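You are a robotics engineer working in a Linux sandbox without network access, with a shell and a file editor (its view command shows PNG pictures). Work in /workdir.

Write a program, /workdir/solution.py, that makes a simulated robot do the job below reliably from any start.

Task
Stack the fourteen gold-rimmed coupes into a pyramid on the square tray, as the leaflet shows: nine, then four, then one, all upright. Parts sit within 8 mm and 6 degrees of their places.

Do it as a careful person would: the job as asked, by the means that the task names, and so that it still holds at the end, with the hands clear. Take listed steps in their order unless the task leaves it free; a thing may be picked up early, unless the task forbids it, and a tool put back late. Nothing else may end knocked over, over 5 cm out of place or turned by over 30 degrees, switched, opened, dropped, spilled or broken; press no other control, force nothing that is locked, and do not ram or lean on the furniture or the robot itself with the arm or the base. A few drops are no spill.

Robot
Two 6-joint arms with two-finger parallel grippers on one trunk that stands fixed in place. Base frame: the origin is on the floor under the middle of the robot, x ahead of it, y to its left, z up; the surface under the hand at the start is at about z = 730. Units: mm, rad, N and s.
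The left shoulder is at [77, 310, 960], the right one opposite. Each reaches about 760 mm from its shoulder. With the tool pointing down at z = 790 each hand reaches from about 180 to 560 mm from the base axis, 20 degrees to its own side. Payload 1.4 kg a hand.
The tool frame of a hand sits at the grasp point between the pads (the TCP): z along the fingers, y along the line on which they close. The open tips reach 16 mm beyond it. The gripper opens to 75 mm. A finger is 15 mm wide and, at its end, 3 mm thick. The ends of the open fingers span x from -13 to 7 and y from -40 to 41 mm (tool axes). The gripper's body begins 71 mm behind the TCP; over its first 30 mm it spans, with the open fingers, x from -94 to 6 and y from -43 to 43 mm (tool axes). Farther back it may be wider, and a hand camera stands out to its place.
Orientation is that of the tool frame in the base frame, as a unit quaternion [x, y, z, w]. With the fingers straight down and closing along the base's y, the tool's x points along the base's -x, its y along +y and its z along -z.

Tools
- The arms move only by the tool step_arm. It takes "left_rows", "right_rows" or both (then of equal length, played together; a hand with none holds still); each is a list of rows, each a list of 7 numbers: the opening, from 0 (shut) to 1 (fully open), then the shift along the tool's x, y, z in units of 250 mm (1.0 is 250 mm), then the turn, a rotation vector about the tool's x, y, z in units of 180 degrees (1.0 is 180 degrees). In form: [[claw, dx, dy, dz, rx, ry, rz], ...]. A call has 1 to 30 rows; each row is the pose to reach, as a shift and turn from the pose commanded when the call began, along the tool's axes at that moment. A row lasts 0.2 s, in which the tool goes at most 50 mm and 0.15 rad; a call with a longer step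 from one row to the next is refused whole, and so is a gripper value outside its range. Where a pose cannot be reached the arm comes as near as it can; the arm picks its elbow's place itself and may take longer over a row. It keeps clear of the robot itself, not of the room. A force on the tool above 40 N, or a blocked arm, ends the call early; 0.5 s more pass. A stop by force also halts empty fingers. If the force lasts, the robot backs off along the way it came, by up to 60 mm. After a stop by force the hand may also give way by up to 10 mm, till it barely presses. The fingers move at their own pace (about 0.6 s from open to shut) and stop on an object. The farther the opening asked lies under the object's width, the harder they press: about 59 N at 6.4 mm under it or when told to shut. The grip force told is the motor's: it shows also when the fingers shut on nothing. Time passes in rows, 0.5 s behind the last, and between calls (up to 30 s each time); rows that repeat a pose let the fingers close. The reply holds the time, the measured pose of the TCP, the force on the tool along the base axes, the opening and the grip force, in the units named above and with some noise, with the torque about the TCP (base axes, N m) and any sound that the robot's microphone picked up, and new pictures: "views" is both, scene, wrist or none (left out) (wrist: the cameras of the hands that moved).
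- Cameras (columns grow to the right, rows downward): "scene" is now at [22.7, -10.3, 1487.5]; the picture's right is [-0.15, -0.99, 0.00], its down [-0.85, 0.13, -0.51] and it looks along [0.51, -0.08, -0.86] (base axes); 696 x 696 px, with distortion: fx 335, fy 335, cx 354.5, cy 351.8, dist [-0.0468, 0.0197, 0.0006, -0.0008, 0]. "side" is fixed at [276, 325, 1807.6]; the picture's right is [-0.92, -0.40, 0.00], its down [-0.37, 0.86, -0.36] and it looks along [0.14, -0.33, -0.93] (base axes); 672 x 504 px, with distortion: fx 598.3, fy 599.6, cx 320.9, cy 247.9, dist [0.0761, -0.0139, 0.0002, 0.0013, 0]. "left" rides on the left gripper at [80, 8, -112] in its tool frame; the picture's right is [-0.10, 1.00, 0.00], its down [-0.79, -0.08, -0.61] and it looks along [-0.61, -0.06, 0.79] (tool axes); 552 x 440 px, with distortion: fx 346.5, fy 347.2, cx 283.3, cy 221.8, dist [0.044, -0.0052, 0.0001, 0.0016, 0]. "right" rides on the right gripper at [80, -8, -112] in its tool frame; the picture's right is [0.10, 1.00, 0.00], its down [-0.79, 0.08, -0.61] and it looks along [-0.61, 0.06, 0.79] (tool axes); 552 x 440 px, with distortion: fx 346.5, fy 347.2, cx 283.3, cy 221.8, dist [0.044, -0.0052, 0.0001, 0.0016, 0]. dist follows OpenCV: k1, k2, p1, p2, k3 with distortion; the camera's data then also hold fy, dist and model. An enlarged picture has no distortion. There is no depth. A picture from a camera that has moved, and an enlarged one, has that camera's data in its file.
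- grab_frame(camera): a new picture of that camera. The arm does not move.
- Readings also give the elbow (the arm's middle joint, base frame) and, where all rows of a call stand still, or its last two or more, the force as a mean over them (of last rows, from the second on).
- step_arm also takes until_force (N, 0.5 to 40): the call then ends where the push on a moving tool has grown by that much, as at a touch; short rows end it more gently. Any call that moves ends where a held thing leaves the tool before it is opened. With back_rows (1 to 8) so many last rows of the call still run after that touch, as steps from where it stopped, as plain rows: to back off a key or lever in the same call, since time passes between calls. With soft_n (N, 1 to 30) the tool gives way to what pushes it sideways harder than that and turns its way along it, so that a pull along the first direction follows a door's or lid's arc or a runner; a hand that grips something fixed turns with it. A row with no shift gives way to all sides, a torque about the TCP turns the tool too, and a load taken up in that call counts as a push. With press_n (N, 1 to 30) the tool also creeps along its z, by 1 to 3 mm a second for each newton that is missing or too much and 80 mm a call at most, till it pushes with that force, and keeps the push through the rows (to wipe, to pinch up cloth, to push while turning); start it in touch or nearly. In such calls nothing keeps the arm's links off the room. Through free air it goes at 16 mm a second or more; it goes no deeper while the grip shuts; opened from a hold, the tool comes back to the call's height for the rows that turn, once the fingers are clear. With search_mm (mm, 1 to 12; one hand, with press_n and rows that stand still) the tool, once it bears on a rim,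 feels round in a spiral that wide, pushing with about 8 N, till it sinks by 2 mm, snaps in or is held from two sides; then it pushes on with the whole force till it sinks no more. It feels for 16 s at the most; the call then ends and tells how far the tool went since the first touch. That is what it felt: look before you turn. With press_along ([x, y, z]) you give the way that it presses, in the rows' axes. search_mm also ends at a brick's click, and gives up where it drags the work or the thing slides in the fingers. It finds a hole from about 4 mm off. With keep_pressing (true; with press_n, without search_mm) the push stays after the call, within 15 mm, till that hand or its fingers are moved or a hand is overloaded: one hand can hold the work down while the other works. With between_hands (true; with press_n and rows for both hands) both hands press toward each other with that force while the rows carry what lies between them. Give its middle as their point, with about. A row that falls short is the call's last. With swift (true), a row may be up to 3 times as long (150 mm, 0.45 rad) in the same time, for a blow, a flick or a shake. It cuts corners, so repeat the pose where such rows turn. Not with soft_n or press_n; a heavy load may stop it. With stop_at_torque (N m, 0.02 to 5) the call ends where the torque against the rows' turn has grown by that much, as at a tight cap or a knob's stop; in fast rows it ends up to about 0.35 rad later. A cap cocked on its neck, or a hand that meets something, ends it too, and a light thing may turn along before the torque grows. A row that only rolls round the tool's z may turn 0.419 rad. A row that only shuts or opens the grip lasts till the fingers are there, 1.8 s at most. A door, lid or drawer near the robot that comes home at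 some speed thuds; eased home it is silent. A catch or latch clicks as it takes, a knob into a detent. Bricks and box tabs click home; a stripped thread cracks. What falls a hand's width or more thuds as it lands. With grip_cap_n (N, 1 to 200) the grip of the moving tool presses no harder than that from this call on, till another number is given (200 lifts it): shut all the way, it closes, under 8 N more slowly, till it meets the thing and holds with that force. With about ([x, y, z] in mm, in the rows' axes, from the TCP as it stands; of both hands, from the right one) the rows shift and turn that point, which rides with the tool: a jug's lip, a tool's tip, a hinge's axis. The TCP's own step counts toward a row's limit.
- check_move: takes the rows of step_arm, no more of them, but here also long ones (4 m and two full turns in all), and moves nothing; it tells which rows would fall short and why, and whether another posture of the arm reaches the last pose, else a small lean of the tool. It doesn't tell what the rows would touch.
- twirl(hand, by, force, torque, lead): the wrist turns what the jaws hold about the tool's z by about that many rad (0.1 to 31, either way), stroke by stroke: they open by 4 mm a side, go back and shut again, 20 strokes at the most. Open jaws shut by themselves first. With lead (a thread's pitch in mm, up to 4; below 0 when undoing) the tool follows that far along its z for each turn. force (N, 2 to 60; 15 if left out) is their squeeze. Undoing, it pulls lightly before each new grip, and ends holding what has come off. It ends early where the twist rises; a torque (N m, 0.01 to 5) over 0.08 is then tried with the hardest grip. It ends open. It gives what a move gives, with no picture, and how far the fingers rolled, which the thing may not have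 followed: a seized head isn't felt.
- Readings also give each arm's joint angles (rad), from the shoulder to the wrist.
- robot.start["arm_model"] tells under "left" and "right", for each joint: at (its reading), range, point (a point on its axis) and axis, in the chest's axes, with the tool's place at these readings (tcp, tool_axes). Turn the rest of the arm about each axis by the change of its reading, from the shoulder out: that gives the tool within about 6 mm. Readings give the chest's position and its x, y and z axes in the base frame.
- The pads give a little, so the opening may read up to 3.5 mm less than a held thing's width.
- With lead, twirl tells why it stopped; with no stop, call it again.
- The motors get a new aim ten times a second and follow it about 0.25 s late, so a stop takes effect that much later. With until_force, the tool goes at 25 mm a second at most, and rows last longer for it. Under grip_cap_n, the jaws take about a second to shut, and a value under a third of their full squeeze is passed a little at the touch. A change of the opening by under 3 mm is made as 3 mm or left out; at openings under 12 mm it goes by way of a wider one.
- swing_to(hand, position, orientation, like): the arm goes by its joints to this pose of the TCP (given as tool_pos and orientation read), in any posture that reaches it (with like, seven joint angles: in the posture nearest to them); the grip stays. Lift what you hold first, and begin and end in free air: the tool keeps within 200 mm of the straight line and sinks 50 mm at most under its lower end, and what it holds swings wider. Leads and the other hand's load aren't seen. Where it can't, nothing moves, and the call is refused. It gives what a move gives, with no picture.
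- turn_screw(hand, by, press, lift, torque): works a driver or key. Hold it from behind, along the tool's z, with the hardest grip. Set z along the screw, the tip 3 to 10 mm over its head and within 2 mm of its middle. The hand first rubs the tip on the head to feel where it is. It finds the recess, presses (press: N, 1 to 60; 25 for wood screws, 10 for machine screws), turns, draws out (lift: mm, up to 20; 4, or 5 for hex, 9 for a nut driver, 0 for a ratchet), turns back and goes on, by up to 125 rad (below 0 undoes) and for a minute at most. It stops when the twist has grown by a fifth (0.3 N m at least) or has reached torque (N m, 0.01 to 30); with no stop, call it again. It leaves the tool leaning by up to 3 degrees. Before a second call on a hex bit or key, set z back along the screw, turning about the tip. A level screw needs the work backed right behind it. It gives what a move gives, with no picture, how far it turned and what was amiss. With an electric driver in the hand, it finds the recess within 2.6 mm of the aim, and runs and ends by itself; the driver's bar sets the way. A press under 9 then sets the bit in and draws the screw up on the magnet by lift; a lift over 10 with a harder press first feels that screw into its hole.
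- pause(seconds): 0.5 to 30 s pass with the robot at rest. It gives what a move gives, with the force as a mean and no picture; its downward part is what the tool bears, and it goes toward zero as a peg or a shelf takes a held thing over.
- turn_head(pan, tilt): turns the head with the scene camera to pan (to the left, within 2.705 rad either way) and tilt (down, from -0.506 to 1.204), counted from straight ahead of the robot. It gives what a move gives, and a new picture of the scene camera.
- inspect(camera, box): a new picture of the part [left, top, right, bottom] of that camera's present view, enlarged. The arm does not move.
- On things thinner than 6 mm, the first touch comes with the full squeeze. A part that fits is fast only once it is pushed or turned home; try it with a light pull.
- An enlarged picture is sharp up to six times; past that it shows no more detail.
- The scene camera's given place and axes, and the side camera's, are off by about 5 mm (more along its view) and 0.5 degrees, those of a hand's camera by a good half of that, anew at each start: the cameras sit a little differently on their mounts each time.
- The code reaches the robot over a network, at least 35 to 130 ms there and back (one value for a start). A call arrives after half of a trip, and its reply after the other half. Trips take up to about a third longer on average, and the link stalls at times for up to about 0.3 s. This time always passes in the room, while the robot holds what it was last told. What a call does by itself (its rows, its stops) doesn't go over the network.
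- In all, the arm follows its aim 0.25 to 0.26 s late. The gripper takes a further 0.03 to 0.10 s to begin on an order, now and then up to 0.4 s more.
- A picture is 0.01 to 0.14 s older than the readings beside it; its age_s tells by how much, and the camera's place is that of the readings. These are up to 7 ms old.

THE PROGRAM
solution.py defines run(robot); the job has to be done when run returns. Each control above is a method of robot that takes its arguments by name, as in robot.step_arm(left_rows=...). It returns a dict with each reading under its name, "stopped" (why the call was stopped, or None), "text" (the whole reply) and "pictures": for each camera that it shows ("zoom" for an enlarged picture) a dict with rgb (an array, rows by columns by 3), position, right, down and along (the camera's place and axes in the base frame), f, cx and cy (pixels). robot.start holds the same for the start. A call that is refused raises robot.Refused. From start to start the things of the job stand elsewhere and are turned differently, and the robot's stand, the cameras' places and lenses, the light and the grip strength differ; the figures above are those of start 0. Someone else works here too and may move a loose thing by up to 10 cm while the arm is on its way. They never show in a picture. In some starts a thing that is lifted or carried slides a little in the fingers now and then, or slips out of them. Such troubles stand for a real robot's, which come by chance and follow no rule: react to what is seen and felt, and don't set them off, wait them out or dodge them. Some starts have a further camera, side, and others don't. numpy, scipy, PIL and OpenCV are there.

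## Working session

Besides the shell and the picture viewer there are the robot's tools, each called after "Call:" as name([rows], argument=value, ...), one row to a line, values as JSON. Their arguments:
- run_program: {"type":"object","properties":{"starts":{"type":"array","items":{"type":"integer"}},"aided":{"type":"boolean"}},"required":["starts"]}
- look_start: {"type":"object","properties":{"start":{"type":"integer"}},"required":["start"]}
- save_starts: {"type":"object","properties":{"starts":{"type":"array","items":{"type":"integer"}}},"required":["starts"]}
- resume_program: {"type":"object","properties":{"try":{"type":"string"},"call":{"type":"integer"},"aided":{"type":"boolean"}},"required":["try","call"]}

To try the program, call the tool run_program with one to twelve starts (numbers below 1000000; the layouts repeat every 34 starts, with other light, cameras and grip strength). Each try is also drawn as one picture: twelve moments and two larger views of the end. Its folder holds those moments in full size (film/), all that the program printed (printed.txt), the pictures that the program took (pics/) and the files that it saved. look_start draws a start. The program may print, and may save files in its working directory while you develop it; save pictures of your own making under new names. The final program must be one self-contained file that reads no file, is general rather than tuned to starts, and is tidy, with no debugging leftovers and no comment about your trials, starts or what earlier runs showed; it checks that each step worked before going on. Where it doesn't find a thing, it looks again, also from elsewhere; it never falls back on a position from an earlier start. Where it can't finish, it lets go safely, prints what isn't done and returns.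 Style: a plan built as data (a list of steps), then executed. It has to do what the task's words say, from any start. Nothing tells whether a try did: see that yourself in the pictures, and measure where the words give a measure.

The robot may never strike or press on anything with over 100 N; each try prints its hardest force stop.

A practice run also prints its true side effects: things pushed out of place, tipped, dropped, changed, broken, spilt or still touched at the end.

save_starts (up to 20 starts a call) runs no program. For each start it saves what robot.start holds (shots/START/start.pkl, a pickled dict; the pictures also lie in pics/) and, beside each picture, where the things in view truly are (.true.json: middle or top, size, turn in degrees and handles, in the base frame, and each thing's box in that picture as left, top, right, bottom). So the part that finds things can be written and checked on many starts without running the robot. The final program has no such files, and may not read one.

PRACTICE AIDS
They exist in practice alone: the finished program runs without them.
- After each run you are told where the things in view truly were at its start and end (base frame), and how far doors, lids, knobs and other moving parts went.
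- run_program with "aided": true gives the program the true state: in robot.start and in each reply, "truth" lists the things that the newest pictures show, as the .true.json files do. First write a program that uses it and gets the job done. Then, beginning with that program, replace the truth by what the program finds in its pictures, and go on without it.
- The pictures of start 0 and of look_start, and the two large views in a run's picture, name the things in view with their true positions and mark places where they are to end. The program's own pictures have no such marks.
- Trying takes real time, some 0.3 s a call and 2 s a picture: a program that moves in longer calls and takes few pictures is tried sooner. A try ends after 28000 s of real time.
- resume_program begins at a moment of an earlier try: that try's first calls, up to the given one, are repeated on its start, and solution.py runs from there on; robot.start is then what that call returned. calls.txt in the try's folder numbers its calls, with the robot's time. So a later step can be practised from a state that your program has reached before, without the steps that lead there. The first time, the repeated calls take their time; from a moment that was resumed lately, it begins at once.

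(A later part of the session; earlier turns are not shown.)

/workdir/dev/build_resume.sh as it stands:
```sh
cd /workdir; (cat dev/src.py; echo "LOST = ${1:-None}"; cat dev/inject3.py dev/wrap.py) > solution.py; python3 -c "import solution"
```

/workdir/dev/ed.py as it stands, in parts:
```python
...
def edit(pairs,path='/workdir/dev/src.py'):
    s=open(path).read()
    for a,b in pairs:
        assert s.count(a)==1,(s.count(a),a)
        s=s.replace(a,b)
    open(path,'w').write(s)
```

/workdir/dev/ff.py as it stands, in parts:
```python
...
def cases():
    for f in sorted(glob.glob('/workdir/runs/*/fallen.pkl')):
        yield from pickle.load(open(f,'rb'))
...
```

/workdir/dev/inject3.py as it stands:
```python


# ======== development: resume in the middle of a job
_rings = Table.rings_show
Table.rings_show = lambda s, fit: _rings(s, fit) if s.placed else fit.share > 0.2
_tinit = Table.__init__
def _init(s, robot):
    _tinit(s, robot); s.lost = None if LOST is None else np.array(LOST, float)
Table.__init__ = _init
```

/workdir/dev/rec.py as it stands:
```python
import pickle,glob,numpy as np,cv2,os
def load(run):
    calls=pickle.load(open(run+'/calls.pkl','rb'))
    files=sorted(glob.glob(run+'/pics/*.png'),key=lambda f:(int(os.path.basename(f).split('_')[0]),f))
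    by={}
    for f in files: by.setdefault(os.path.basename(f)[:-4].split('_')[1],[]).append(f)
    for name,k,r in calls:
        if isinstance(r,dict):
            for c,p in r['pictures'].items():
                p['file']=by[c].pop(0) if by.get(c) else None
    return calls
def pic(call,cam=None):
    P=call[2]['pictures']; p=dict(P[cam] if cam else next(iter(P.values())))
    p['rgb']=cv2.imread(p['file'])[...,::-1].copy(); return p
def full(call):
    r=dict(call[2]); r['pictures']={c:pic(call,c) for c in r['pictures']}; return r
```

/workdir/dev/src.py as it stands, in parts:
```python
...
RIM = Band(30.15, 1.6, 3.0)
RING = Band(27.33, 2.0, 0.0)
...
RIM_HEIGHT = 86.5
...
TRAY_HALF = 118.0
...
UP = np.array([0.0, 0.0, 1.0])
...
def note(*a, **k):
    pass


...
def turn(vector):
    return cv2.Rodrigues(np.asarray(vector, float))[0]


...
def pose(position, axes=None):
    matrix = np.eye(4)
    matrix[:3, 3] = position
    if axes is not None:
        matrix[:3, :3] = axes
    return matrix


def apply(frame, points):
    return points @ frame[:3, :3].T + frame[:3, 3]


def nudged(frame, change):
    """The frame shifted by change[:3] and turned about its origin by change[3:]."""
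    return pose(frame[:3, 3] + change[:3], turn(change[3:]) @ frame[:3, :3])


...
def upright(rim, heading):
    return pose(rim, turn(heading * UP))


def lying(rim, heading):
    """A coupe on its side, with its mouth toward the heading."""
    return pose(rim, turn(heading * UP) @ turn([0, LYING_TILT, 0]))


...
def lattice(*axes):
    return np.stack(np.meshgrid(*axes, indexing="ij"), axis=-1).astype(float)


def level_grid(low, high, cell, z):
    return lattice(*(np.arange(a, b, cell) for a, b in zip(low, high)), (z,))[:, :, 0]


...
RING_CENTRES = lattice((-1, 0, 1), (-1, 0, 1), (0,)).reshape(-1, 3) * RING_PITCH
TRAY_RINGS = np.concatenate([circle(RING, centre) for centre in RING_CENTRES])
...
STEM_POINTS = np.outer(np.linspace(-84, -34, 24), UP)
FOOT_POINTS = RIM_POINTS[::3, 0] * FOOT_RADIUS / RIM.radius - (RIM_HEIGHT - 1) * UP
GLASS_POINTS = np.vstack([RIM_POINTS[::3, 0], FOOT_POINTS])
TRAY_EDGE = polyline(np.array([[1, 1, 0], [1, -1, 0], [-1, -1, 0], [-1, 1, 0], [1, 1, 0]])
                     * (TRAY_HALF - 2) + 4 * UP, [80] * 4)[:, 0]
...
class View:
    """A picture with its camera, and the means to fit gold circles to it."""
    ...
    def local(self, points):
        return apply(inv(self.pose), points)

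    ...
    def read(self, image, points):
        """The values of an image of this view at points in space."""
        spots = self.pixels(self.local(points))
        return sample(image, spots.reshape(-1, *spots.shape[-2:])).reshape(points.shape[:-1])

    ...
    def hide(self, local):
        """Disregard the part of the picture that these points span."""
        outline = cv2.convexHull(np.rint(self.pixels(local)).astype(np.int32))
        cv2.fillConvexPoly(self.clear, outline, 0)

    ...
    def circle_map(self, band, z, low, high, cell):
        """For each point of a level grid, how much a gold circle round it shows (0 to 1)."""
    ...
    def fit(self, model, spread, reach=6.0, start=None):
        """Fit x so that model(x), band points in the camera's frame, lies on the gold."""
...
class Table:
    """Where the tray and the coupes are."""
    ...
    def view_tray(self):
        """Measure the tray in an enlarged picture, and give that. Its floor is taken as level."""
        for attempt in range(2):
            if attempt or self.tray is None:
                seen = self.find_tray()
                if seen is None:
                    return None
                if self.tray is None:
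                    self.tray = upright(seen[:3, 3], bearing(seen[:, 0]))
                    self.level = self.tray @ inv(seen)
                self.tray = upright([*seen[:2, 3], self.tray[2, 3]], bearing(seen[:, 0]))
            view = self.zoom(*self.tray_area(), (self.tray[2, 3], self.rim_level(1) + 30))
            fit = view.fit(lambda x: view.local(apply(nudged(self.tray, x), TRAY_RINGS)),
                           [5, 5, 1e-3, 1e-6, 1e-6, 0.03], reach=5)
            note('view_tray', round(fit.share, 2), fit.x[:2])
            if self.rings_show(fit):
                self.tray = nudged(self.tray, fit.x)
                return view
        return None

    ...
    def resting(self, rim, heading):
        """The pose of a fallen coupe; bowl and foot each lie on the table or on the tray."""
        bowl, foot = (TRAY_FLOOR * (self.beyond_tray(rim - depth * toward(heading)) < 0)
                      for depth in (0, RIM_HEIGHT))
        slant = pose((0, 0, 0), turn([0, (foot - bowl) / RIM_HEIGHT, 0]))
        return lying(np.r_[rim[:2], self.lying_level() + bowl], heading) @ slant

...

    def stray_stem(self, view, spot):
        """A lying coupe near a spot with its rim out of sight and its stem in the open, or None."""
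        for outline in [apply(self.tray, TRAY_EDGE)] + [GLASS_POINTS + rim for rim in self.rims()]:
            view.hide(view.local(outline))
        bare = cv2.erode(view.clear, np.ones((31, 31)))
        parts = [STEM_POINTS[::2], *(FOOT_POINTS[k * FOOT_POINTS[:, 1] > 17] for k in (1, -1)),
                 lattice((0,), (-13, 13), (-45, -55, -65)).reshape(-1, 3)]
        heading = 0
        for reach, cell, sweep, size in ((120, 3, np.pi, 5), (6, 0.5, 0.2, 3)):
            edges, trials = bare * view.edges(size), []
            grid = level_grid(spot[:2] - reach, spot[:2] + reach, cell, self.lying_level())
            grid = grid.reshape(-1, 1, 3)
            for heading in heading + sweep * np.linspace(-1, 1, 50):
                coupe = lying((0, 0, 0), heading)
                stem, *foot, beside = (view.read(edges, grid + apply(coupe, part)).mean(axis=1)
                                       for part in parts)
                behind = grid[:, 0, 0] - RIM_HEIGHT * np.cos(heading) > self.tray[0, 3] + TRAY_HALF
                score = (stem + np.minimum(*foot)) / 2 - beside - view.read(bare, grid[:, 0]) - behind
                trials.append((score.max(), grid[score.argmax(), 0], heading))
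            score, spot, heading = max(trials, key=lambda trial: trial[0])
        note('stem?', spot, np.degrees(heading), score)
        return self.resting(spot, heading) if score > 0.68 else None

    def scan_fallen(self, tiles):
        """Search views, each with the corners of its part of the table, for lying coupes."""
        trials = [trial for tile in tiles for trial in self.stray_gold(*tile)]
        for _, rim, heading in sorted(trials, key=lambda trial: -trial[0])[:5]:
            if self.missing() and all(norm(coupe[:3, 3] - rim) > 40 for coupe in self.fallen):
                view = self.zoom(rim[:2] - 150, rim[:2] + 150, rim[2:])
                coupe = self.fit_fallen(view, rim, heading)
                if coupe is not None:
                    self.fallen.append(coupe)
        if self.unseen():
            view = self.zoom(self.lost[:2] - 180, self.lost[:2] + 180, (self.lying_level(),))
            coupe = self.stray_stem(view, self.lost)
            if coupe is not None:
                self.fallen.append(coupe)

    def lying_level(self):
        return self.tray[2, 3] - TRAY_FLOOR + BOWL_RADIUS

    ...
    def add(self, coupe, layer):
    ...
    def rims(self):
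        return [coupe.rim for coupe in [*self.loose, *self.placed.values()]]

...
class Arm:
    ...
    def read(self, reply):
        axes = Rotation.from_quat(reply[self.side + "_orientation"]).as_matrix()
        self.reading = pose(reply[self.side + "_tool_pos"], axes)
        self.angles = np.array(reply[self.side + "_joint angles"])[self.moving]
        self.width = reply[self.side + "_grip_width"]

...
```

Call:
resume_program(try="032_start7", call=195)

```text
start 7: the program ran to its end; ended at 958 s after 336 calls; force stops 0; side effects: none; picture: runs/035_start7/film.png
truly, at the start (base frame, mm): square drip tray middle [491.0, -64.0, 737.0], turned -84.0 degrees; gold-rimmed coupe middle [382.0, 127.0, 774.0], turned -56.0 degrees; gold-rimmed coupe middle [474.0, 120.0, 774.0], turned -88.0 degrees; gold-rimmed coupe middle [560.0, 124.0, 774.0], turned -99.0 degrees; gold-rimmed coupe middle [360.0, 255.0, 774.0], turned -105.0 degrees; gold-rimmed coupe middle [484.0, 231.0, 774.0], turned -94.0 degrees; gold-rimmed coupe middle [628.0, 225.0, 774.0], turned -101.0 degrees; gold-rimmed coupe middle [554.0, 338.0, 774.0], turned -93.0 degrees; gold-rimmed coupe middle [382.0, -258.0, 774.0], turned -113.0 degrees; gold-rimmed coupe middle [480.0, -262.0, 774.0], turned -107.0 degrees; gold-rimmed coupe middle [596.0, -247.0, 774.0], turned -101.0 degrees; gold-rimmed coupe middle [349.0, -385.0, 774.0], turned -65.0 degrees; gold-rimmed coupe middle [484.0, -356.0, 774.0], turned -91.0 degrees; gold-rimmed coupe middle [589.0, -391.0, 774.0], turned -62.0 degrees; gold-rimmed coupe middle [440.0, -483.0, 774.0], turned -72.0 degrees; red seal middle [445.0, -730.0, 752.0], turned -90.0 degrees
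truly, at the end (base frame, mm): square drip tray middle [491.0, -64.0, 737.0], turned -84.0 degrees; gold-rimmed coupe middle [483.0, 3.0, 779.0], turned -66.0 degrees; gold-rimmed coupe middle [490.0, -63.0, 779.0], turned -117.0 degrees; gold-rimmed coupe middle [549.0, 10.0, 779.0], turned -134.0 degrees; gold-rimmed coupe middle [417.0, -4.0, 779.0], turned -137.0 degrees; gold-rimmed coupe middle [422.0, -70.0, 779.0], turned -58.0 degrees; gold-rimmed coupe middle [522.0, -28.0, 867.0], turned -129.0 degrees; gold-rimmed coupe middle [454.0, -34.0, 867.0], turned -119.0 degrees; gold-rimmed coupe middle [497.0, -131.0, 779.0], turned -70.0 degrees; gold-rimmed coupe middle [559.0, -56.0, 779.0], turned -87.0 degrees; gold-rimmed coupe middle [565.0, -124.0, 779.0], turned -39.0 degrees; gold-rimmed coupe middle [461.0, -102.0, 867.0], turned 1.0 degrees; gold-rimmed coupe middle [429.0, -140.0, 779.0], turned -33.0 degrees; gold-rimmed coupe middle [528.0, -95.0, 867.0], turned 17.0 degrees; gold-rimmed coupe middle [490.0, -64.0, 955.0], turned -17.0 degrees; red seal middle [445.0, -730.0, 752.0], turned -90.0 degrees
set a coupe: second layer, back right: the coupe slid in the fingers
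set a coupe: second layer, back right: the coupe slid in the fingers
The pyramid stands.
real 677 cpu 55
```

Call:
resume_program(try="032_start10", call=361)

```text
start 10: the program ran to its end; ended at 1118 s after 261 calls; force stops 0; side effects: none; picture: runs/036_start10/film.png
truly, at the start (base frame, mm): square drip tray middle [446.0, -77.0, 737.0], turned -94.0 degrees; gold-rimmed coupe middle [289.0, 125.0, 774.0], turned -95.0 degrees; gold-rimmed coupe middle [409.0, 125.0, 774.0], turned -93.0 degrees; gold-rimmed coupe middle [613.0, 132.0, 774.0], turned -67.0 degrees; gold-rimmed coupe middle [314.0, 220.0, 774.0], turned -107.0 degrees; gold-rimmed coupe middle [429.0, 216.0, 774.0], turned -100.0 degrees; gold-rimmed coupe middle [521.0, 151.0, 774.0], turned -80.0 degrees; gold-rimmed coupe middle [560.0, 328.0, 774.0], turned -106.0 degrees; gold-rimmed coupe middle [337.0, -258.0, 774.0], turned -88.0 degrees; gold-rimmed coupe middle [448.0, -268.0, 774.0], turned -93.0 degrees; gold-rimmed coupe middle [573.0, -262.0, 774.0], turned -86.0 degrees; gold-rimmed coupe middle [289.0, -343.0, 774.0], turned -95.0 degrees; gold-rimmed coupe middle [449.0, -361.0, 774.0], turned -78.0 degrees; gold-rimmed coupe middle [545.0, -349.0, 774.0], turned -75.0 degrees; gold-rimmed coupe middle [426.0, -460.0, 774.0], turned -64.0 degrees; red seal middle [395.0, -730.0, 752.0], turned -90.0 degrees
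truly, at the end (base frame, mm): square drip tray middle [446.0, -77.0, 737.0], turned -94.0 degrees; gold-rimmed coupe middle [447.0, -78.0, 779.0], turned -73.0 degrees; gold-rimmed coupe middle [377.0, -74.0, 779.0], turned -108.0 degrees; gold-rimmed coupe middle [482.0, -47.0, 867.0], turned -88.0 degrees; gold-rimmed coupe middle [451.0, -9.0, 779.0], turned -124.0 degrees; gold-rimmed coupe middle [384.0, -6.0, 779.0], turned -139.0 degrees; gold-rimmed coupe middle [519.0, -15.0, 779.0], turned -127.0 degrees; gold-rimmed coupe middle [414.0, -42.0, 867.0], turned -141.0 degrees; gold-rimmed coupe middle [513.0, -82.0, 779.0], turned -71.0 degrees; gold-rimmed coupe middle [441.0, -147.0, 779.0], turned 41.0 degrees; gold-rimmed coupe middle [478.0, -114.0, 867.0], turned -7.0 degrees; gold-rimmed coupe middle [509.0, -149.0, 779.0], turned -60.0 degrees; gold-rimmed coupe middle [375.0, -141.0, 779.0], turned -28.0 degrees; gold-rimmed coupe middle [411.0, -110.0, 867.0], turned -26.0 degrees; gold-rimmed coupe middle [447.0, -77.0, 955.0], turned -11.0 degrees; red seal middle [395.0, -730.0, 752.0], turned -90.0 degrees
The pyramid stands.
real 631 cpu 55
```

```bash
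cd /workdir; cp dev/final_v7.py solution.py; grep -v "check_move" runs/034_start4/log.txt | cut -c1-240 | head -75
```

```text
[2 487s] TEXT grab_frame ['taken']
[3 487s] tray 0.09 [-5.91  0.06 11.75  0.02  0.   -0.  ]
[7 494s] TEXT grab_frame ['taken']
[8 494s] tray 0.45 [ 1.87 -1.59  1.24  0.01 -0.   -0.01]
[9 494s] view_tray 0.49 [0.05 0.01]
[14 494s] survey loose 9 fallen 0 placed [(-0.5, 1.4, 0.2, 0.97), (1.1, 3.3, 0.4, 0.83), (-1.9, -2.1, 0.2, 0.83), (-1.2, 2.0, 0.0, 1.0), (-2.6, 19.7, 16.5, 0.93)]
[16 502s]    locate 7 265 0.52 [ 4.44 19.5  -1.18] [ 1.9   1.04 -0.63]
[17 504s]    locate 1 329 0.5 [ 2.49 -2.69  0.37] [0.68 1.56 0.69]
[18 506s]    locate 7 346 0.49 [-0.27  1.95 -1.9 ] [-0.15  0.35  0.04]
[19 508s]    locate 7 246 0.41 [-4.04 -2.75  3.86] [0.65 0.52 0.66]
[20 511s]    locate 1 197 0.61 [ 2.28 -0.88 -1.9 ] [-0.26 -1.52 -0.77]
[21 513s]    locate 7 98 0.4 [ 1.12  0.63 -0.5 ] [ 0.12  0.01 -0.05]
[25 520s] view_tray 0.47 [ 3.76 -1.75]
[27 520s] survey loose 9 fallen 0 placed [(-0.2, 1.5, 0.2, 1.0), (1.2, 3.4, 0.2, 0.83), (-1.8, -2.2, 0.3, 0.86), (-1.3, 2.1, 0.3, 1.0), (-2.8, 20.1, 16.4, 0.96)]
[27 520s] fingers left [-3.  -1.5  0.5] 0.81
[29 527s]    locate 7 328 0.55 [ 2.23 10.56  3.03] [ 0.91 -2.88  1.43]
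[30 530s]    locate 7 300 0.48 [1.31 0.83 1.49] [-0.53  1.36 -0.12]
[31 532s]    locate 7 284 0.48 [-3.07 -4.02  0.65] [ 0.22  0.71 -0.09]
[32 534s]    locate 1 336 0.52 [-0.45  1.73  0.45] [-0.58 -0.11  0.24]
[33 536s]    locate 1 350 0.79 [-3.06 -0.57 -1.9 ] [ 0.4  -1.06  0.13]
[34 538s]    locate 1 331 0.6 [-0.87 -0.94 -0.19] [ 0.19 -0.35 -0.1 ]
[36 542s] view_tray 0.47 [-0.1  -0.05]
[38 542s] survey loose 9 fallen 0 placed [(-0.2, 1.4, 0.4, 0.99), (1.3, 3.5, 0.1, 0.86), (-1.8, -2.2, 0.4, 0.89), (-1.3, 2.1, 0.4, 1.0), (-2.8, 20.1, 16.4, 0.96)]
[38 542s] fingers right [-3.25 -0.5   0.25] 0.79
[39 542s] CHOSE middle row, left left [406.16  48.36 822.74] [ 30.   -43.86 -52.73] 8.8 2.03 [[406.0, 48.0, 846.0], [405.0, 34.0, 846.0]] 0.85
[40 549s]    locate 1 339 0.55 [ 2.83 -0.51 -0.19] [-0.44 -0.77 -0.37]
[40 549s]    rim 0.94 [ 0.42 -0.36 -5.86] [ 0.1   1.02 -0.07]
[40 549s]   pick 52.0 [-4.4  -6.34  6.35] [ 0.84  0.36 -0.44] [-2.81  0.7   5.12]
[41 551s]    locate 1 326 0.54 [ 0.97  0.1  -0.59] [-0.05 -0.18 -0.12]
[41 551s]    rim 0.94 [ 0.29 -0.04 -0.03] [ 0.21  0.84 -0.12]
[41 551s]   pick 32 [-2.24 -1.91 -1.08] [-0.03  0.32  0.36] [-3.03  0.89  5.04]
[42 552s]    locate 1 319 0.52 [ 0.41 -0.46 -0.34] [-0.13 -0.05 -0.15]
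[42 552s]    rim 0.93 [ 0.07  0.01 -0.03] [ 0.21  0.85 -0.12]
[42 552s]   pick 32 [-1.32  1.03 -0.96] [-0.15  0.27  0.03] [-3.08  0.95  5.05]
[43 555s]    locate 7 254 0.42 [ 0.61 -1.66 -0.84] [-0.13 -0.25 -0.52]
[43 555s]    rim 0.93 [-0.39 -0.05  1.16] [ 0.42  0.49 -0.24]
[43 555s]   pick 0 [ 1.91  1.47 -2.35] [-0.12  0.18  0.33] [-2.43  0.51  4.11]
[44 556s]    locate 7 232 0.39 [ 0.67 -0.58 -0.55] [-0.01 -0.07 -0.12]
[44 556s] NOLOCATE 232 0.39
[44 556s]    rim 0.97 [-0.46 -0.14  0.34] [ 0.5   0.4  -0.29]
[44 556s]   pick 0 [3.33 0.01 1.81] [-0.19 -0.42  0.03] [-2.13  0.04  3.91]
[45 558s]    locate 7 250 0.42 [ 0.61 -0.43 -1.22] [ 0.06 -0.04 -0.4 ]
[45 558s]    rim 0.93 [-0.11  0.19  0.18] [ 0.34  0.35 -0.2 ]
[45 558s]   pick 0 [-1.3  -0.54 -0.61] [ 0.16 -0.06  0.  ] [-1.86  0.07  3.83]
[47 560s]   width 59.7
[48 562s]    held 0.76 [-0.31  0.56 -0.7 ] [ 0.1   0.78 -0.06] 0.29
[48 562s]    locate 7 183 0.41 [ 0.99 -0.14 -0.55] [-0.06 -0.54  0.08]
[48 562s]   carry [ 3.19  4.33 -3.39] 2.16 held [-9.4  -0.01 -9.  ] 59.7
[49 564s]    held 0.71 [-1.4   0.14  1.17] [ 0.42 -1.23 -0.27] 0.31
[49 564s]    locate 7 202 0.46 [ 1.44  1.21 -0.13] [ 0.03 -0.07  0.14]
[49 564s]   carry [3.9  6.45 3.14] 0.87 held [-10.79   0.13  -7.83] 59.7
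[50 566s]    held 0.86 [ 0.63 -0.01 -0.44] [-0.19  0.67  0.12] 0.3
[50 566s]    locate 7 244 0.45 [ 0.58  0.1  -0.21] [-0.02 -0.1   0.04]
[50 566s]   lower 16 [-0.26  0.66 15.35] [-0.21  0.86 -0.23] held [-10.16   0.12  -8.28] lag [ 1.53  6.05 -0.27]
[51 569s]    held 0.78 [-0.   -0.02 -0.06] [-0.13 -0.33  0.07] 0.31
[51 569s]    locate 7 218 0.4 [ 0.3  -0.94 -0.79] [-0.13 -0.37 -0.19]
[51 569s]   lower 4.5 [2.51 0.35 6.64] [ 0.33 -0.47 -0.46] held [-10.16   0.1   -8.34] lag [3.47 5.09 2.45]
[52 570s]    held 0.92 [ 0.19 -0.02 -0.14] [ 0.03  0.32 -0.01] 0.3
[52 570s]    locate 7 233 0.43 [ 0.37  0.25 -0.37] [-0.03 -0.16 -0.24]
[52 570s]   lower 4.5 [-0.25 -0.03  2.39] [ 0.29  0.16 -0.03] held [-9.97  0.08 -8.48] lag [3.51 4.78 0.35]
[53 572s]    held 0.82 [-0.7   0.06  0.72] [ 0.46 -0.34 -0.28] 0.31
[53 572s]    locate 7 207 0.42 [-0.54 -0.87 -0.59] [ 0.03 -0.02 -0.16]
[53 572s]   lower -1 [ 0.51 -0.49 -0.69] [-0.38 -0.23 -0.02] held [-10.67   0.13  -7.75] lag [3.57 5.63 1.26]
[58 582s] view_tray 0.44 [-0.01  0.  ]
[60 582s] survey loose 9 fallen 0 placed [(-0.2, 1.5, 0.4, 0.99), (1.3, 3.5, 0.2, 0.86), (-1.7, -2.2, 0.3, 0.89), (-1.3, 2.1, 0.4, 1.0), (-0.6, 4.3, 0.4, 0.83)]
[61 582s] CHOSE middle row, right right [ 401.9  -338.54  817.74] [30.   -6.4  36.37] 17.15 3.45 [[402.0, -339.0, 846.0], [394.0, -197.0, 846.0], [389.0, -108.0, 846.0]] 0.85
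[62 588s]    locate 1 205 0.91 [-0.31  0.58 -1.17] [ 0.26 -0.65 -0.02]
[62 588s]    rim 0.99 [ 0.34 -0.05 -0.82] [ 0.13  0.39 -0.07]
[62 588s]   pick 52.0 [-0.95  2.46  1.78] [-0.12  0.02  0.09] [-0.7   0.02  0.54]
[63 590s]    locate 1 191 0.9 [-0.25  0.23 -0.33] [ 0.23 -0.09  0.14]
[63 590s]    rim 0.97 [0.06 0.02 0.1 ] [ 0.18  0.28 -0.1 ]
[63 590s]   pick 32 [-2.25 -1.59 -2.32] [-0.17  0.41 -0.26] [-0.7   0.04  0.43]
[64 592s]    locate 1 190 0.9 [ 0.11  0.02 -0.13] [ 0.05 -0.08  0.03]
[64 592s]    rim 0.97 [-0.05 -0.01  0.1 ] [ 0.11  0.22 -0.06]
[64 592s]   pick 32 [ 0.19 -1.33  0.61] [ 0.04 -0.09 -0.2 ] [-0.61  0.02  0.37]
```

```bash
cd /workdir; cat > dev/ft.py <<'E'
from ff import *
import rec
def guess(view,rims):
    cell,trials=2.0,[]
    for z in range(695,776,20):
        rings,grid=view.circle_map(RING,z,Table.LOW,Table.HIGH,cell)
        if rims: rings=rings+view.circle_map(RIM,z+RIM_HEIGHT,Table.LOW,Table.HIGH,cell)[0]
        for yaw in np.radians(np.arange(-45,45,1.5)):
            steps=np.rint(RING_CENTRES@turn(yaw*UP).T/cell).astype(int)
            score=sum(np.roll(rings,(-i,-j),axis=(0,1)) for i,j,_ in steps)
            trials.append((score.max(),upright(grid.reshape(-1,3)[score.argmax()],yaw)))
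    return max(trials,key=lambda t:t[0])[1]
for run in sorted(glob.glob('/workdir/runs/032_*')):
    calls=rec.load(run); tray=[t for t in calls[0][2]['truth'] if 'tray' in t['name']][0]['centre']; seen=set()
    for k,c in enumerate(calls):
        if c[0]=='turn_head':
            n=sum('coupe' in t['name'] and t['centre'][2]>777 for t in c[2]['truth'])
            if (n,c[1]['pan']) in seen: continue
            seen.add((n,c[1]['pan'])); v=View(rec.pic(c)); eye=v.pose[:3,3]; out=[]
            for r in (0,1):
                g=guess(v,r)[:3,3]; out.append((int(g[2]),round(norm((eye+(g-eye)*(735-eye[2])/(g[2]-eye[2]))[:2]-tray[:2]))))
            print(run[-8:],k,'on tray',n,out,flush=True)
E
python3 dev/ft.py; grep -c " tray 0" runs/032_*/log.txt runs/02[345]_*/log.txt | grep -v ":1$"
```

```text
2_start0 3 on tray 0 [(735, 13), (735, 13)]
2_start1 3 on tray 0 [(735, 10), (735, 10)]
_start10 3 on tray 0 [(735, 7), (735, 7)]
_start10 375 on tray 7 [(735, 6), (735, 6)]
_start10 387 on tray 7 [(735, 8), (735, 8)]
_start10 398 on tray 7 [(735, 7), (735, 7)]
_start10 450 on tray 8 [(735, 8), (735, 6)]
_start10 462 on tray 8 [(735, 8), (755, 63)]
_start10 476 on tray 8 [(695, 84), (735, 7)]
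_start10 521 on tray 9 [(695, 83), (735, 6)]
_start10 533 on tray 9 [(735, 9), (755, 5)]
_start10 544 on tray 9 [(695, 84), (735, 7)]
_start10 587 on tray 10 [(695, 83), (735, 6)]
_start10 598 on tray 10 [(735, 9), (755, 63)]
_start10 608 on tray 10 [(695, 84), (735, 7)]
_start10 652 on tray 11 [(695, 83), (735, 6)]
_start10 664 on tray 11 [(735, 9), (755, 63)]
_start10 674 on tray 11 [(695, 84), (735, 7)]
_start10 719 on tray 12 [(695, 83), (735, 6)]
_start10 730 on tray 12 [(755, 74), (755, 63)]
_start10 740 on tray 12 [(695, 84), (755, 63)]
_start10 785 on tray 13 [(695, 83), (735, 6)]
_start10 796 on tray 13 [(775, 42), (755, 63)]
_start10 800 on tray 13 [(695, 84), (755, 61)]
_start11 3 on tray 0 [(735, 9), (735, 9)]
_start11 358 on tray 10 [(735, 10), (735, 10)]
_start11 387 on tray 10 [(735, 9), (755, 9)]
2_start2 3 on tray 0 [(735, 7), (735, 7)]
2_start2 183 on tray 6 [(735, 6), (735, 6)]
2_start2 195 on tray 6 [(735, 7), (735, 7)]
2_start2 208 on tray 6 [(735, 7), (735, 7)]
2_start2 327 on tray 7 [(735, 6), (735, 6)]
2_start2 340 on tray 7 [(735, 7), (735, 7)]
2_start2 352 on tray 7 [(735, 7), (735, 7)]
2_start3 3 on tray 0 [(755, 8), (755, 8)]
2_start3 79 on tray 1 [(755, 7), (755, 6)]
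2_start3 90 on tray 1 [(755, 9), (755, 9)]
2_start3 123 on tray 2 [(755, 8), (755, 10)]
2_start3 136 on tray 2 [(755, 7), (755, 6)]
2_start3 147 on tray 2 [(755, 9), (755, 11)]
2_start3 176 on tray 3 [(755, 8), (755, 10)]
2_start3 190 on tray 3 [(755, 7), (755, 6)]
2_start3 202 on tray 3 [(755, 9), (755, 11)]
2_start3 238 on tray 4 [(755, 8), (755, 8)]
2_start3 252 on tray 4 [(755, 6), (755, 6)]
2_start3 264 on tray 4 [(755, 9), (755, 9)]
2_start3 292 on tray 5 [(755, 8), (755, 8)]
2_start3 306 on tray 5 [(755, 7), (755, 6)]
2_start3 339 on tray 6 [(755, 8), (755, 8)]
2_start3 352 on tray 6 [(755, 6), (755, 6)]
2_start3 364 on tray 6 [(755, 9), (755, 9)]
2_start3 395 on tray 7 [(755, 8), (755, 8)]
2_start3 409 on tray 7 [(755, 6), (755, 6)]
2_start3 421 on tray 7 [(755, 9), (755, 9)]
2_start4 3 on tray 0 [(735, 11), (775, 61)]
2_start5 3 on tray 0 [(735, 8), (735, 8)]
2_start5 313 on tray 11 [(735, 8), (755, 7)]
2_start5 324 on tray 11 [(735, 6), (735, 6)]
2_start5 337 on tray 11 [(735, 74), (735, 6)]
2_start5 422 on tray 12 [(735, 73), (755, 7)]
2_start5 431 on tray 12 [(735, 74), (735, 6)]
2_start5 440 on tray 12 [(735, 74), (735, 6)]
2_start5 481 on tray 13 [(735, 73), (755, 7)]
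2_start5 489 on tray 13 [(735, 74), (735, 6)]
2_start5 498 on tray 13 [(735, 74), (735, 6)]
2_start6 3 on tray 0 [(735, 12), (735, 12)]
2_start7 3 on tray 0 [(735, 10), (735, 10)]
2_start7 210 on tray 6 [(735, 9), (735, 9)]
2_start7 223 on tray 6 [(735, 57), (735, 10)]
2_start8 3 on tray 0 [(735, 4), (735, 6)]
2_start9 3 on tray 0 [(735, 19), (735, 19)]
runs/032_start0/log.txt:0
runs/032_start1/log.txt:0
runs/032_start10/log.txt:39
runs/032_start11/log.txt:0
runs/032_start2/log.txt:0
runs/032_start3/log.txt:0
runs/032_start4/log.txt:0
runs/032_start5/log.txt:10
runs/032_start6/log.txt:0
runs/032_start7/log.txt:0
runs/032_start8/log.txt:0
runs/032_start9/log.txt:0
runs/023_start14/log.txt:0
runs/023_start15/log.txt:0
runs/023_start16/log.txt:0
runs/023_start21/log.txt:0
runs/023_start22/log.txt:0
runs/023_start5/log.txt:0
runs/024_start34/log.txt:0
runs/024_start35/log.txt:0
runs/024_start36/log.txt:0
runs/024_start37/log.txt:0
runs/024_start38/log.txt:0
runs/024_start39/log.txt:0
runs/024_start40/log.txt:0
runs/024_start41/log.txt:0
runs/024_start42/log.txt:0
runs/024_start43/log.txt:0
runs/024_start44/log.txt:0
runs/024_start45/log.txt:0
runs/025_start46/log.txt:0
runs/025_start47/log.txt:0
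runs/025_start48/log.txt:0
runs/025_start49/log.txt:0
runs/025_start50/log.txt:0
runs/025_start51/log.txt:0
runs/025_start52/log.txt:0
runs/025_start53/log.txt:0
runs/025_start54/log.txt:0
runs/025_start55/log.txt:0
runs/025_start56/log.txt:0
runs/025_start57/log.txt:0
```

```bash
cd /workdir; grep "tray \|survey" runs/032_start10/log.txt | awk -F'[][ ]' '$2>445 && $2<625' | cut -c1-120; echo; grep "tray \|survey" runs/032_start5/log.txt | awk -F'[][ ]' '$2>300 && $2<445' | cut -c1-120
```

```text
[447 723s] survey loose 5 fallen 0 placed [(1.4, 0.5, 0.1, 0.93), (2.7, 1.2, 0.2, 0.92), (1.1, -0.9, 0.1, 0.93), (0.8, -
[451 735s] view_tray 0.49 [0.48 2.95]
[461 735s] survey loose 5 fallen 0 placed [(1.5, 0.1, 0.0, 0.92), (3.1, 0.8, 0.3, 0.89), (1.1, -1.3, 0.1, 0.94), (0.8, -
[463 742s] view_tray 0.18 [ 0.5  -4.82]
[465 742s] tray 0.49 [ 1.67 -0.04 -4.67 -0.   -0.   -0.01]
[466 742s] view_tray 0.51 [-0.1   0.18]
[475 742s] survey loose 5 fallen 0 placed [(1.2, 0.6, 0.3, 0.9), (2.5, 1.2, 0.5, 0.9), (1.1, -0.7, 0.3, 0.92), (0.9, -0.
[477 749s] view_tray 0.52 [1.65 2.85]
[487 749s] survey loose 5 fallen 0 placed [(1.4, 0.5, 0.1, 0.94), (2.8, 1.2, 0.2, 0.93), (1.2, -0.9, 0.1, 0.93), (0.8, -
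[508 796s] view_tray 0.45 [ 0.01 -0.08]
[518 796s] survey loose 4 fallen 0 placed [(1.4, 0.5, 0.1, 0.93), (2.8, 1.2, 0.3, 0.93), (1.2, -1.0, 0.1, 0.93), (0.9, -
[522 808s] view_tray 0.44 [0.63 3.07]
[532 808s] survey loose 4 fallen 0 placed [(1.5, 0.0, 0.2, 0.93), (3.1, 0.7, 0.3, 0.89), (1.0, -1.3, 0.2, 0.94), (0.8, -
[534 814s] view_tray 0.22 [ 0.26 -5.22]
[543 814s] survey loose 4 fallen 0 placed [(-1.5, -0.3, 0.4, 0.93), (0.1, 0.3, 0.5, 0.9), (-1.9, -1.6, 0.4, 0.92), (-1.7
[545 821s] view_tray 0.45 [-0.73  2.2 ]
[555 821s] survey loose 4 fallen 0 placed [(1.3, 0.5, 0.0, 0.94), (2.7, 1.2, 0.2, 0.93), (1.1, -0.9, 0.1, 0.93), (0.8, -
[575 871s] view_tray 0.41 [-0.07  0.01]
[584 871s] survey loose 3 fallen 0 placed [(1.3, 0.5, 0.0, 0.94), (2.7, 1.2, 0.2, 0.93), (1.1, -1.0, 0.1, 0.94), (0.9, -
[588 882s] view_tray 0.43 [0.5  3.01]
[597 882s] survey loose 3 fallen 0 placed [(1.3, 0.5, 0.0, 0.94), (2.7, 1.2, 0.2, 0.93), (1.1, -1.3, 0.1, 0.96), (0.9, -
[599 888s] view_tray 0.19 [ 0.47 -5.35]
[607 888s] survey loose 3 fallen 0 placed [(1.3, 0.5, 0.0, 0.94), (2.7, 1.2, 0.2, 0.93), (-1.8, -1.2, 0.4, 0.92), (-1.8,
[609 895s] view_tray 0.41 [-0.89  2.37]
[618 895s] survey loose 3 fallen 0 placed [(1.3, 0.5, 0.0, 0.94), (2.7, 1.2, 0.2, 0.93), (1.1, -1.0, 0.1, 0.93), (0.9, -

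[301 551s] view_tray 0.43 [-0.01 -0.  ]
[310 551s] survey loose 2 fallen 0 placed [(1.3, 0.3, 0.4, 0.85), (1.3, 2.9, 0.2, 0.88), (1.9, -1.4, 0.5, 0.83), (0.6, 1
[314 561s] view_tray 0.49 [ 1.89 -3.27]
[323 561s] survey loose 2 fallen 0 placed [(1.3, 0.3, 0.4, 0.85), (1.3, 2.9, 0.2, 0.88), (1.9, -1.4, 0.5, 0.83), (0.7, 1
[325 567s] view_tray 0.13 [-1.57  3.65]
[327 567s] tray 0.47 [  8.77  -1.71 -17.08   0.01  -0.01   0.01]
[328 567s] view_tray 0.43 [ 0.41 -0.07]
[336 567s] survey loose 2 fallen 0 placed [(1.3, 0.3, 0.4, 0.85), (1.3, 2.9, 0.2, 0.88), (1.9, -1.4, 0.5, 0.83), (0.5, 0
[338 574s] view_tray 0.44 [-0.22 -3.68]
[345 574s] survey loose 2 fallen 0 placed [(1.3, 0.3, 0.4, 0.85), (1.3, 2.9, 0.2, 0.88), (1.9, -1.4, 0.5, 0.83), (0.6, 1
[358 604s] view_tray 0.44 [ 0.02 -0.  ]
[365 604s] survey loose 2 fallen 0 placed [(1.3, 0.3, 0.4, 0.85), (1.3, 2.9, 0.2, 0.88), (1.9, -1.4, 0.5, 0.83), (0.5, 1
[369 614s] view_tray 0.49 [ 1.78 -3.13]
[376 614s] survey loose 2 fallen 0 placed [(1.3, 0.3, 0.4, 0.85), (1.3, 2.9, 0.2, 0.88), (1.9, -1.4, 0.5, 0.83), (0.8, 1
[378 620s] view_tray 0.31 [-1.44  6.19]
[385 620s] survey loose 2 fallen 0 placed [(1.3, 0.2, 0.4, 0.85), (1.3, 2.9, 0.2, 0.88), (1.9, -1.4, 0.5, 0.83), (0.3, 1
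[387 626s] view_tray 0.43 [-0.4  -3.06]
[394 626s] survey loose 2 fallen 0 placed [(1.3, 0.3, 0.4, 0.85), (1.3, 2.9, 0.2, 0.88), (1.9, -1.4, 0.5, 0.83), (0.6, 1
[412 669s] view_tray 0.42 [-0.01  0.03]
[419 669s] survey loose 1 fallen 0 placed [(1.3, 0.3, 0.4, 0.85), (1.3, 2.9, 0.2, 0.88), (1.9, -1.4, 0.5, 0.83), (0.6, 1
[423 679s] view_tray 0.45 [ 1.82 -3.15]
[430 679s] survey loose 1 fallen 0 placed [(1.3, 0.3, 0.4, 0.85), (1.3, 2.9, 0.2, 0.88), (1.9, -1.4, 0.5, 0.83), (0.6, 1
[432 685s] view_tray 0.35 [-1.3   6.26]
[439 685s] survey loose 1 fallen 0 placed [(1.3, 0.2, 0.4, 0.85), (1.4, 2.9, 0.2, 0.88), (1.9, -1.4, 0.5, 0.83), (0.6, 1
[441 691s] view_tray 0.42 [-0.56 -3.14]
```

```bash
cd /workdir; cat > dev/ft2.py <<'E'
from ff import *
import rec
for run,k0,ks in (('032_start10',385,(451,463,477,534,545,599,665,731,741,786,797)),('032_start5',322,(314,325,338,378,432,441,490,499))):
    x=[x for x in cases() if x['run'][5:]==run and x['k']==k0][0]; calls=rec.load('/workdir/runs/'+run)
    for k in ks:
        v=View(rec.pic(calls[k]),x['level']); out=[]
        for reach in (5,12,16,20,24):
            f=v.fit(lambda d: v.local(apply(nudged(x['tray'],d),TRAY_RINGS)),[5,5,1e-3,1e-6,1e-6,0.03],reach=reach)
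            out.append(f'{f.share:.2f} {f.x[:2]}')
        print(run,k,*out,sep=' | ')
E
python3 dev/ft2.py
```

```text
032_start10 | 451 | 0.48 [-0. -0.] | 0.48 [-0. -0.] | 0.48 [-0. -0.] | 0.48 [-0.  -0.1] | 0.48 [-0.  -0.1]
032_start10 | 463 | 0.17 [ 0.5 -4.7] | 0.51 [-2.3 -6. ] | 0.51 [-2.3 -6. ] | 0.51 [-2.3 -6. ] | 0.51 [-2.3 -6. ]
032_start10 | 477 | 0.52 [-0.6 -3.1] | 0.52 [-0.6 -3.1] | 0.52 [-0.6 -3.1] | 0.52 [-0.6 -3.1] | 0.52 [-0.6 -3.1]
032_start10 | 534 | 0.21 [ 0.3 -5.2] | 0.44 [-2.4 -5.9] | 0.44 [-2.4 -5.9] | 0.44 [-2.4 -5.9] | 0.44 [-2.4 -5.9]
032_start10 | 545 | 0.45 [-0.5 -3.1] | 0.45 [-0.5 -3.1] | 0.45 [-0.5 -3.1] | 0.45 [-0.5 -3.1] | 0.45 [-0.5 -3.1]
032_start10 | 599 | 0.20 [ 0.6 -5.2] | 0.42 [-2.3 -5.9] | 0.42 [-2.3 -5.9] | 0.42 [-2.3 -5.9] | 0.42 [-2.3 -5.9]
032_start10 | 665 | 0.21 [ 0.6 -5.1] | 0.41 [-2.3 -6. ] | 0.41 [-2.3 -6. ] | 0.41 [-2.3 -6. ] | 0.41 [-2.3 -6. ]
032_start10 | 731 | 0.20 [ 0.7 -5.1] | 0.35 [-2.3 -5.8] | 0.35 [-2.3 -5.8] | 0.35 [-2.3 -5.9] | 0.36 [-2.3 -5.9]
032_start10 | 741 | 0.34 [-0.5 -3. ] | 0.34 [-0.5 -3. ] | 0.34 [-0.5 -3. ] | 0.34 [-0.5 -3. ] | 0.34 [-0.5 -3. ]
032_start10 | 786 | 0.34 [-0.  -0.3] | 0.34 [-0.  -0.3] | 0.34 [-0.  -0.3] | 0.34 [-0.  -0.3] | 0.34 [-0.  -0.3]
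032_start10 | 797 | 0.13 [ 1.1 -3.6] | 0.30 [-2.3 -5.8] | 0.31 [-2.3 -5.8] | 0.30 [-2.3 -5.8] | 0.31 [-2.3 -5.8]
032_start5 | 314 | 0.49 [ 0. -0.] | 0.49 [ 0. -0.] | 0.49 [ 0. -0.] | 0.49 [ 0. -0.] | 0.49 [ 0. -0.]
032_start5 | 325 | 0.13 [-1.6  3.6] | 0.44 [-1.6  6.9] | 0.44 [-1.6  6.9] | 0.44 [-1.6  6.9] | 0.43 [-1.6  6.9]
032_start5 | 338 | 0.44 [-1.8  3.2] | 0.44 [-1.8  3.2] | 0.44 [-1.8  3.2] | 0.44 [-1.8  3.2] | 0.44 [-1.8  3.2]
032_start5 | 378 | 0.18 [-1.4  5.2] | 0.44 [-1.6  6.9] | 0.44 [-1.6  6.9] | 0.44 [-1.6  6.9] | 0.44 [-1.6  6.8]
032_start5 | 432 | 0.32 [-1.2  6.3] | 0.38 [-1.6  6.9] | 0.38 [-1.6  6.9] | 0.38 [-1.6  6.9] | 0.38 [-1.6  6.9]
032_start5 | 441 | 0.42 [-1.9  3.2] | 0.42 [-1.9  3.2] | 0.42 [-1.9  3.2] | 0.42 [-1.9  3.2] | 0.42 [-1.9  3.2]
032_start5 | 490 | 0.24 [-0.4  5.7] | 0.35 [-1.6  6.7] | 0.35 [-1.6  6.7] | 0.35 [-1.6  6.7] | 0.35 [-1.6  6.7]
032_start5 | 499 | 0.40 [-1.9  3.4] | 0.40 [-1.9  3.4] | 0.40 [-1.9  3.4] | 0.40 [-1.9  3.4] | 0.40 [-1.9  3.4]
```

```bash
cd /workdir; python3 - <<'E'
import sys; sys.path.insert(0,'dev'); from ed import edit
edit([('[5, 5, 1e-3, 1e-6, 1e-6, 0.03], reach=5)','[5, 5, 1e-3, 1e-6, 1e-6, 0.03], reach=16)')])
s=open('dev/src.py').read()
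a=s.index('    def stray_stem('); b=s.index('    def scan_fallen(')
s=s[:a]+'''    def stray_stem(self, view, spot):
        """A coupe that lies near a spot with its rim hidden and its stem in the open, or None."""
        for outline in [apply(self.tray, TRAY_EDGE)] + [GLASS_POINTS + rim for rim in self.rims()]:
            view.hide(view.local(outline))
        bare, heading = cv2.erode(view.clear, np.ones((31, 31))), 0
        parts = [STEM_POINTS[::2], *(FOOT_POINTS[k * FOOT_POINTS[:, 1] > 17] for k in (1, -1)),
                 lattice((0,), (-13, 13), (-45, -55, -65)).reshape(-1, 3)]
        for reach, cell, sweep, size in ((120, 3, np.pi, 5), (6, 0.5, 0.2, 3)):
            edges, trials = bare * view.edges(size), []
            grid = level_grid(spot[:2] - reach, spot[:2] + reach, cell, self.lying_level())
            grid = grid.reshape(-1, 3)
            for heading in heading + sweep * np.linspace(-1, 1, 50):
                probes = [grid[:, None] + apply(lying((0, 0, 0), heading), part) for part in parts]
                stem, *foot, beside = (view.read(edges, points).mean(axis=1) for points in probes)
                by_leaflet = probes[0][:, 0, 0] > self.tray[0, 3] + TRAY_HALF
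                score = (stem + np.minimum(*foot)) / 2 - beside - view.read(bare, grid) - by_leaflet
                trials.append((score.max(), grid[score.argmax()], heading))
            score, spot, heading = max(trials, key=lambda trial: trial[0])
        note('stem?', spot, np.degrees(heading), score)
        return self.resting(spot, heading) if score > 0.68 else None

'''+s[b:]
open('dev/src.py','w').write(s)
E
python3 dev/f74.py; sed -n 166,174p runs/032_start2/calls.txt; sh dev/build_resume.sh "(317, 93, 846)"
```

```text
[442.4 -59.3 734.4] 4 9
stem? [524.3  19.2 760.4] -70.96521999006292 0.7751194
stem? [523.3  22.2 760.4] -70.96521999006292 0.8349979
stem? [519.8  18.2 760.4] -74.10267292379564 0.74699533
stem? [523.8  17.7 760.4] -71.43294063914931 0.77153945
stem? [529.3  24.7 760.4] -66.89232575815741 0.8094741
stem? [522.3  22.7 760.4] -70.96521999006292 0.8771733
stem? [523.3  20.2 760.4] -70.02977869189014 0.78800553
stem? [526.3  23.2 760.4] -69.09433739371738 0.8409113
166 305.4 s step_arm
167 308.1 s step_arm
168 311.3 s step_arm
169 313.5 s step_arm
170 318.8 s step_arm
171 318.9 s inspect
172 319.1 s inspect
173 319.2 s inspect
174 319.4 s inspect
```

Call:
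resume_program(try="032_start2", call=170)

```text
start 2: the program ran to its end; ended at 1218 s after 772 calls; force stops 0; side effects: none; picture: runs/037_start2/film.png
truly, at the start (base frame, mm): square drip tray middle [380.0, -24.0, 737.0], turned -98.0 degrees; gold-rimmed coupe middle [260.0, 159.0, 774.0], turned -94.0 degrees; gold-rimmed coupe middle [404.0, 190.0, 774.0], turned -88.0 degrees; gold-rimmed coupe middle [501.0, 181.0, 774.0], turned -86.0 degrees; gold-rimmed coupe middle [300.0, 316.0, 774.0], turned -97.0 degrees; gold-rimmed coupe middle [395.0, 278.0, 774.0], turned -95.0 degrees; gold-rimmed coupe middle [502.0, 295.0, 774.0], turned -54.0 degrees; gold-rimmed coupe middle [463.0, 398.0, 774.0], turned -87.0 degrees; gold-rimmed coupe middle [280.0, -215.0, 774.0], turned -80.0 degrees; gold-rimmed coupe middle [387.0, -208.0, 774.0], turned -89.0 degrees; gold-rimmed coupe middle [474.0, -219.0, 774.0], turned -90.0 degrees; gold-rimmed coupe middle [294.0, -335.0, 774.0], turned -88.0 degrees; gold-rimmed coupe middle [376.0, -304.0, 774.0], turned -95.0 degrees; gold-rimmed coupe middle [491.0, -318.0, 774.0], turned -120.0 degrees; gold-rimmed coupe middle [431.0, -424.0, 774.0], turned -99.0 degrees; leaflet middle [712.0, -59.0, 863.0], turned -107.0 degrees
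truly, at the end (base frame, mm): square drip tray middle [380.0, -24.0, 737.0], turned -98.0 degrees; gold-rimmed coupe middle [451.0, 33.0, 779.0], turned -95.0 degrees; gold-rimmed coupe middle [387.0, 46.0, 779.0], turned -148.0 degrees; gold-rimmed coupe middle [501.0, 181.0, 774.0], turned -86.0 degrees; gold-rimmed coupe middle [380.0, -23.0, 779.0], turned -175.0 degrees; gold-rimmed coupe middle [321.0, 45.0, 764.0], turned 166.0 degrees; gold-rimmed coupe middle [502.0, 295.0, 774.0], turned -54.0 degrees; gold-rimmed coupe middle [463.0, 398.0, 774.0], turned -87.0 degrees; gold-rimmed coupe middle [446.0, -33.0, 779.0], turned -103.0 degrees; gold-rimmed coupe middle [370.0, -90.0, 779.0], turned -53.0 degrees; gold-rimmed coupe middle [474.0, -219.0, 774.0], turned -90.0 degrees; gold-rimmed coupe middle [439.0, -99.0, 779.0], turned -82.0 degrees; gold-rimmed coupe middle [393.0, -334.0, 774.0], turned -79.0 degrees; gold-rimmed coupe middle [491.0, -318.0, 774.0], turned -120.0 degrees; gold-rimmed coupe middle [431.0, -424.0, 774.0], turned -99.0 degrees; red seal middle [345.0, -680.0, 752.0], turned -90.0 degrees
set a coupe: front row, middle: no coupe can be brought there
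set a coupe: front row, middle: no coupe can be brought there
set a coupe: front row, middle: no coupe can be brought there
set a coupe: front row, middle: no coupe can be brought there
set a coupe: front row, middle: the right arm stopped: it fell short
set a coupe: front row, middle: the coupe has been moved
set a coupe: front row, middle: the coupe has been moved
set a coupe: front row, middle: the coupe has been moved
set a coupe: front row, middle: the coupe has been moved
set a coupe: front row, middle: the coupe has been moved
set a coupe: front row, middle: the right arm stopped: it fell short
set a coupe: front row, middle: the right arm stopped: it fell short
Not done: set a coupe: front row, middle; set a coupe: front row, left; set a coupe: front row, right; set a coupe: second layer, back left; set a coupe: second layer, back right; set a coupe: second layer, front left; set a coupe: second layer, front right; set a coupe: top
real 1539 cpu 367
```

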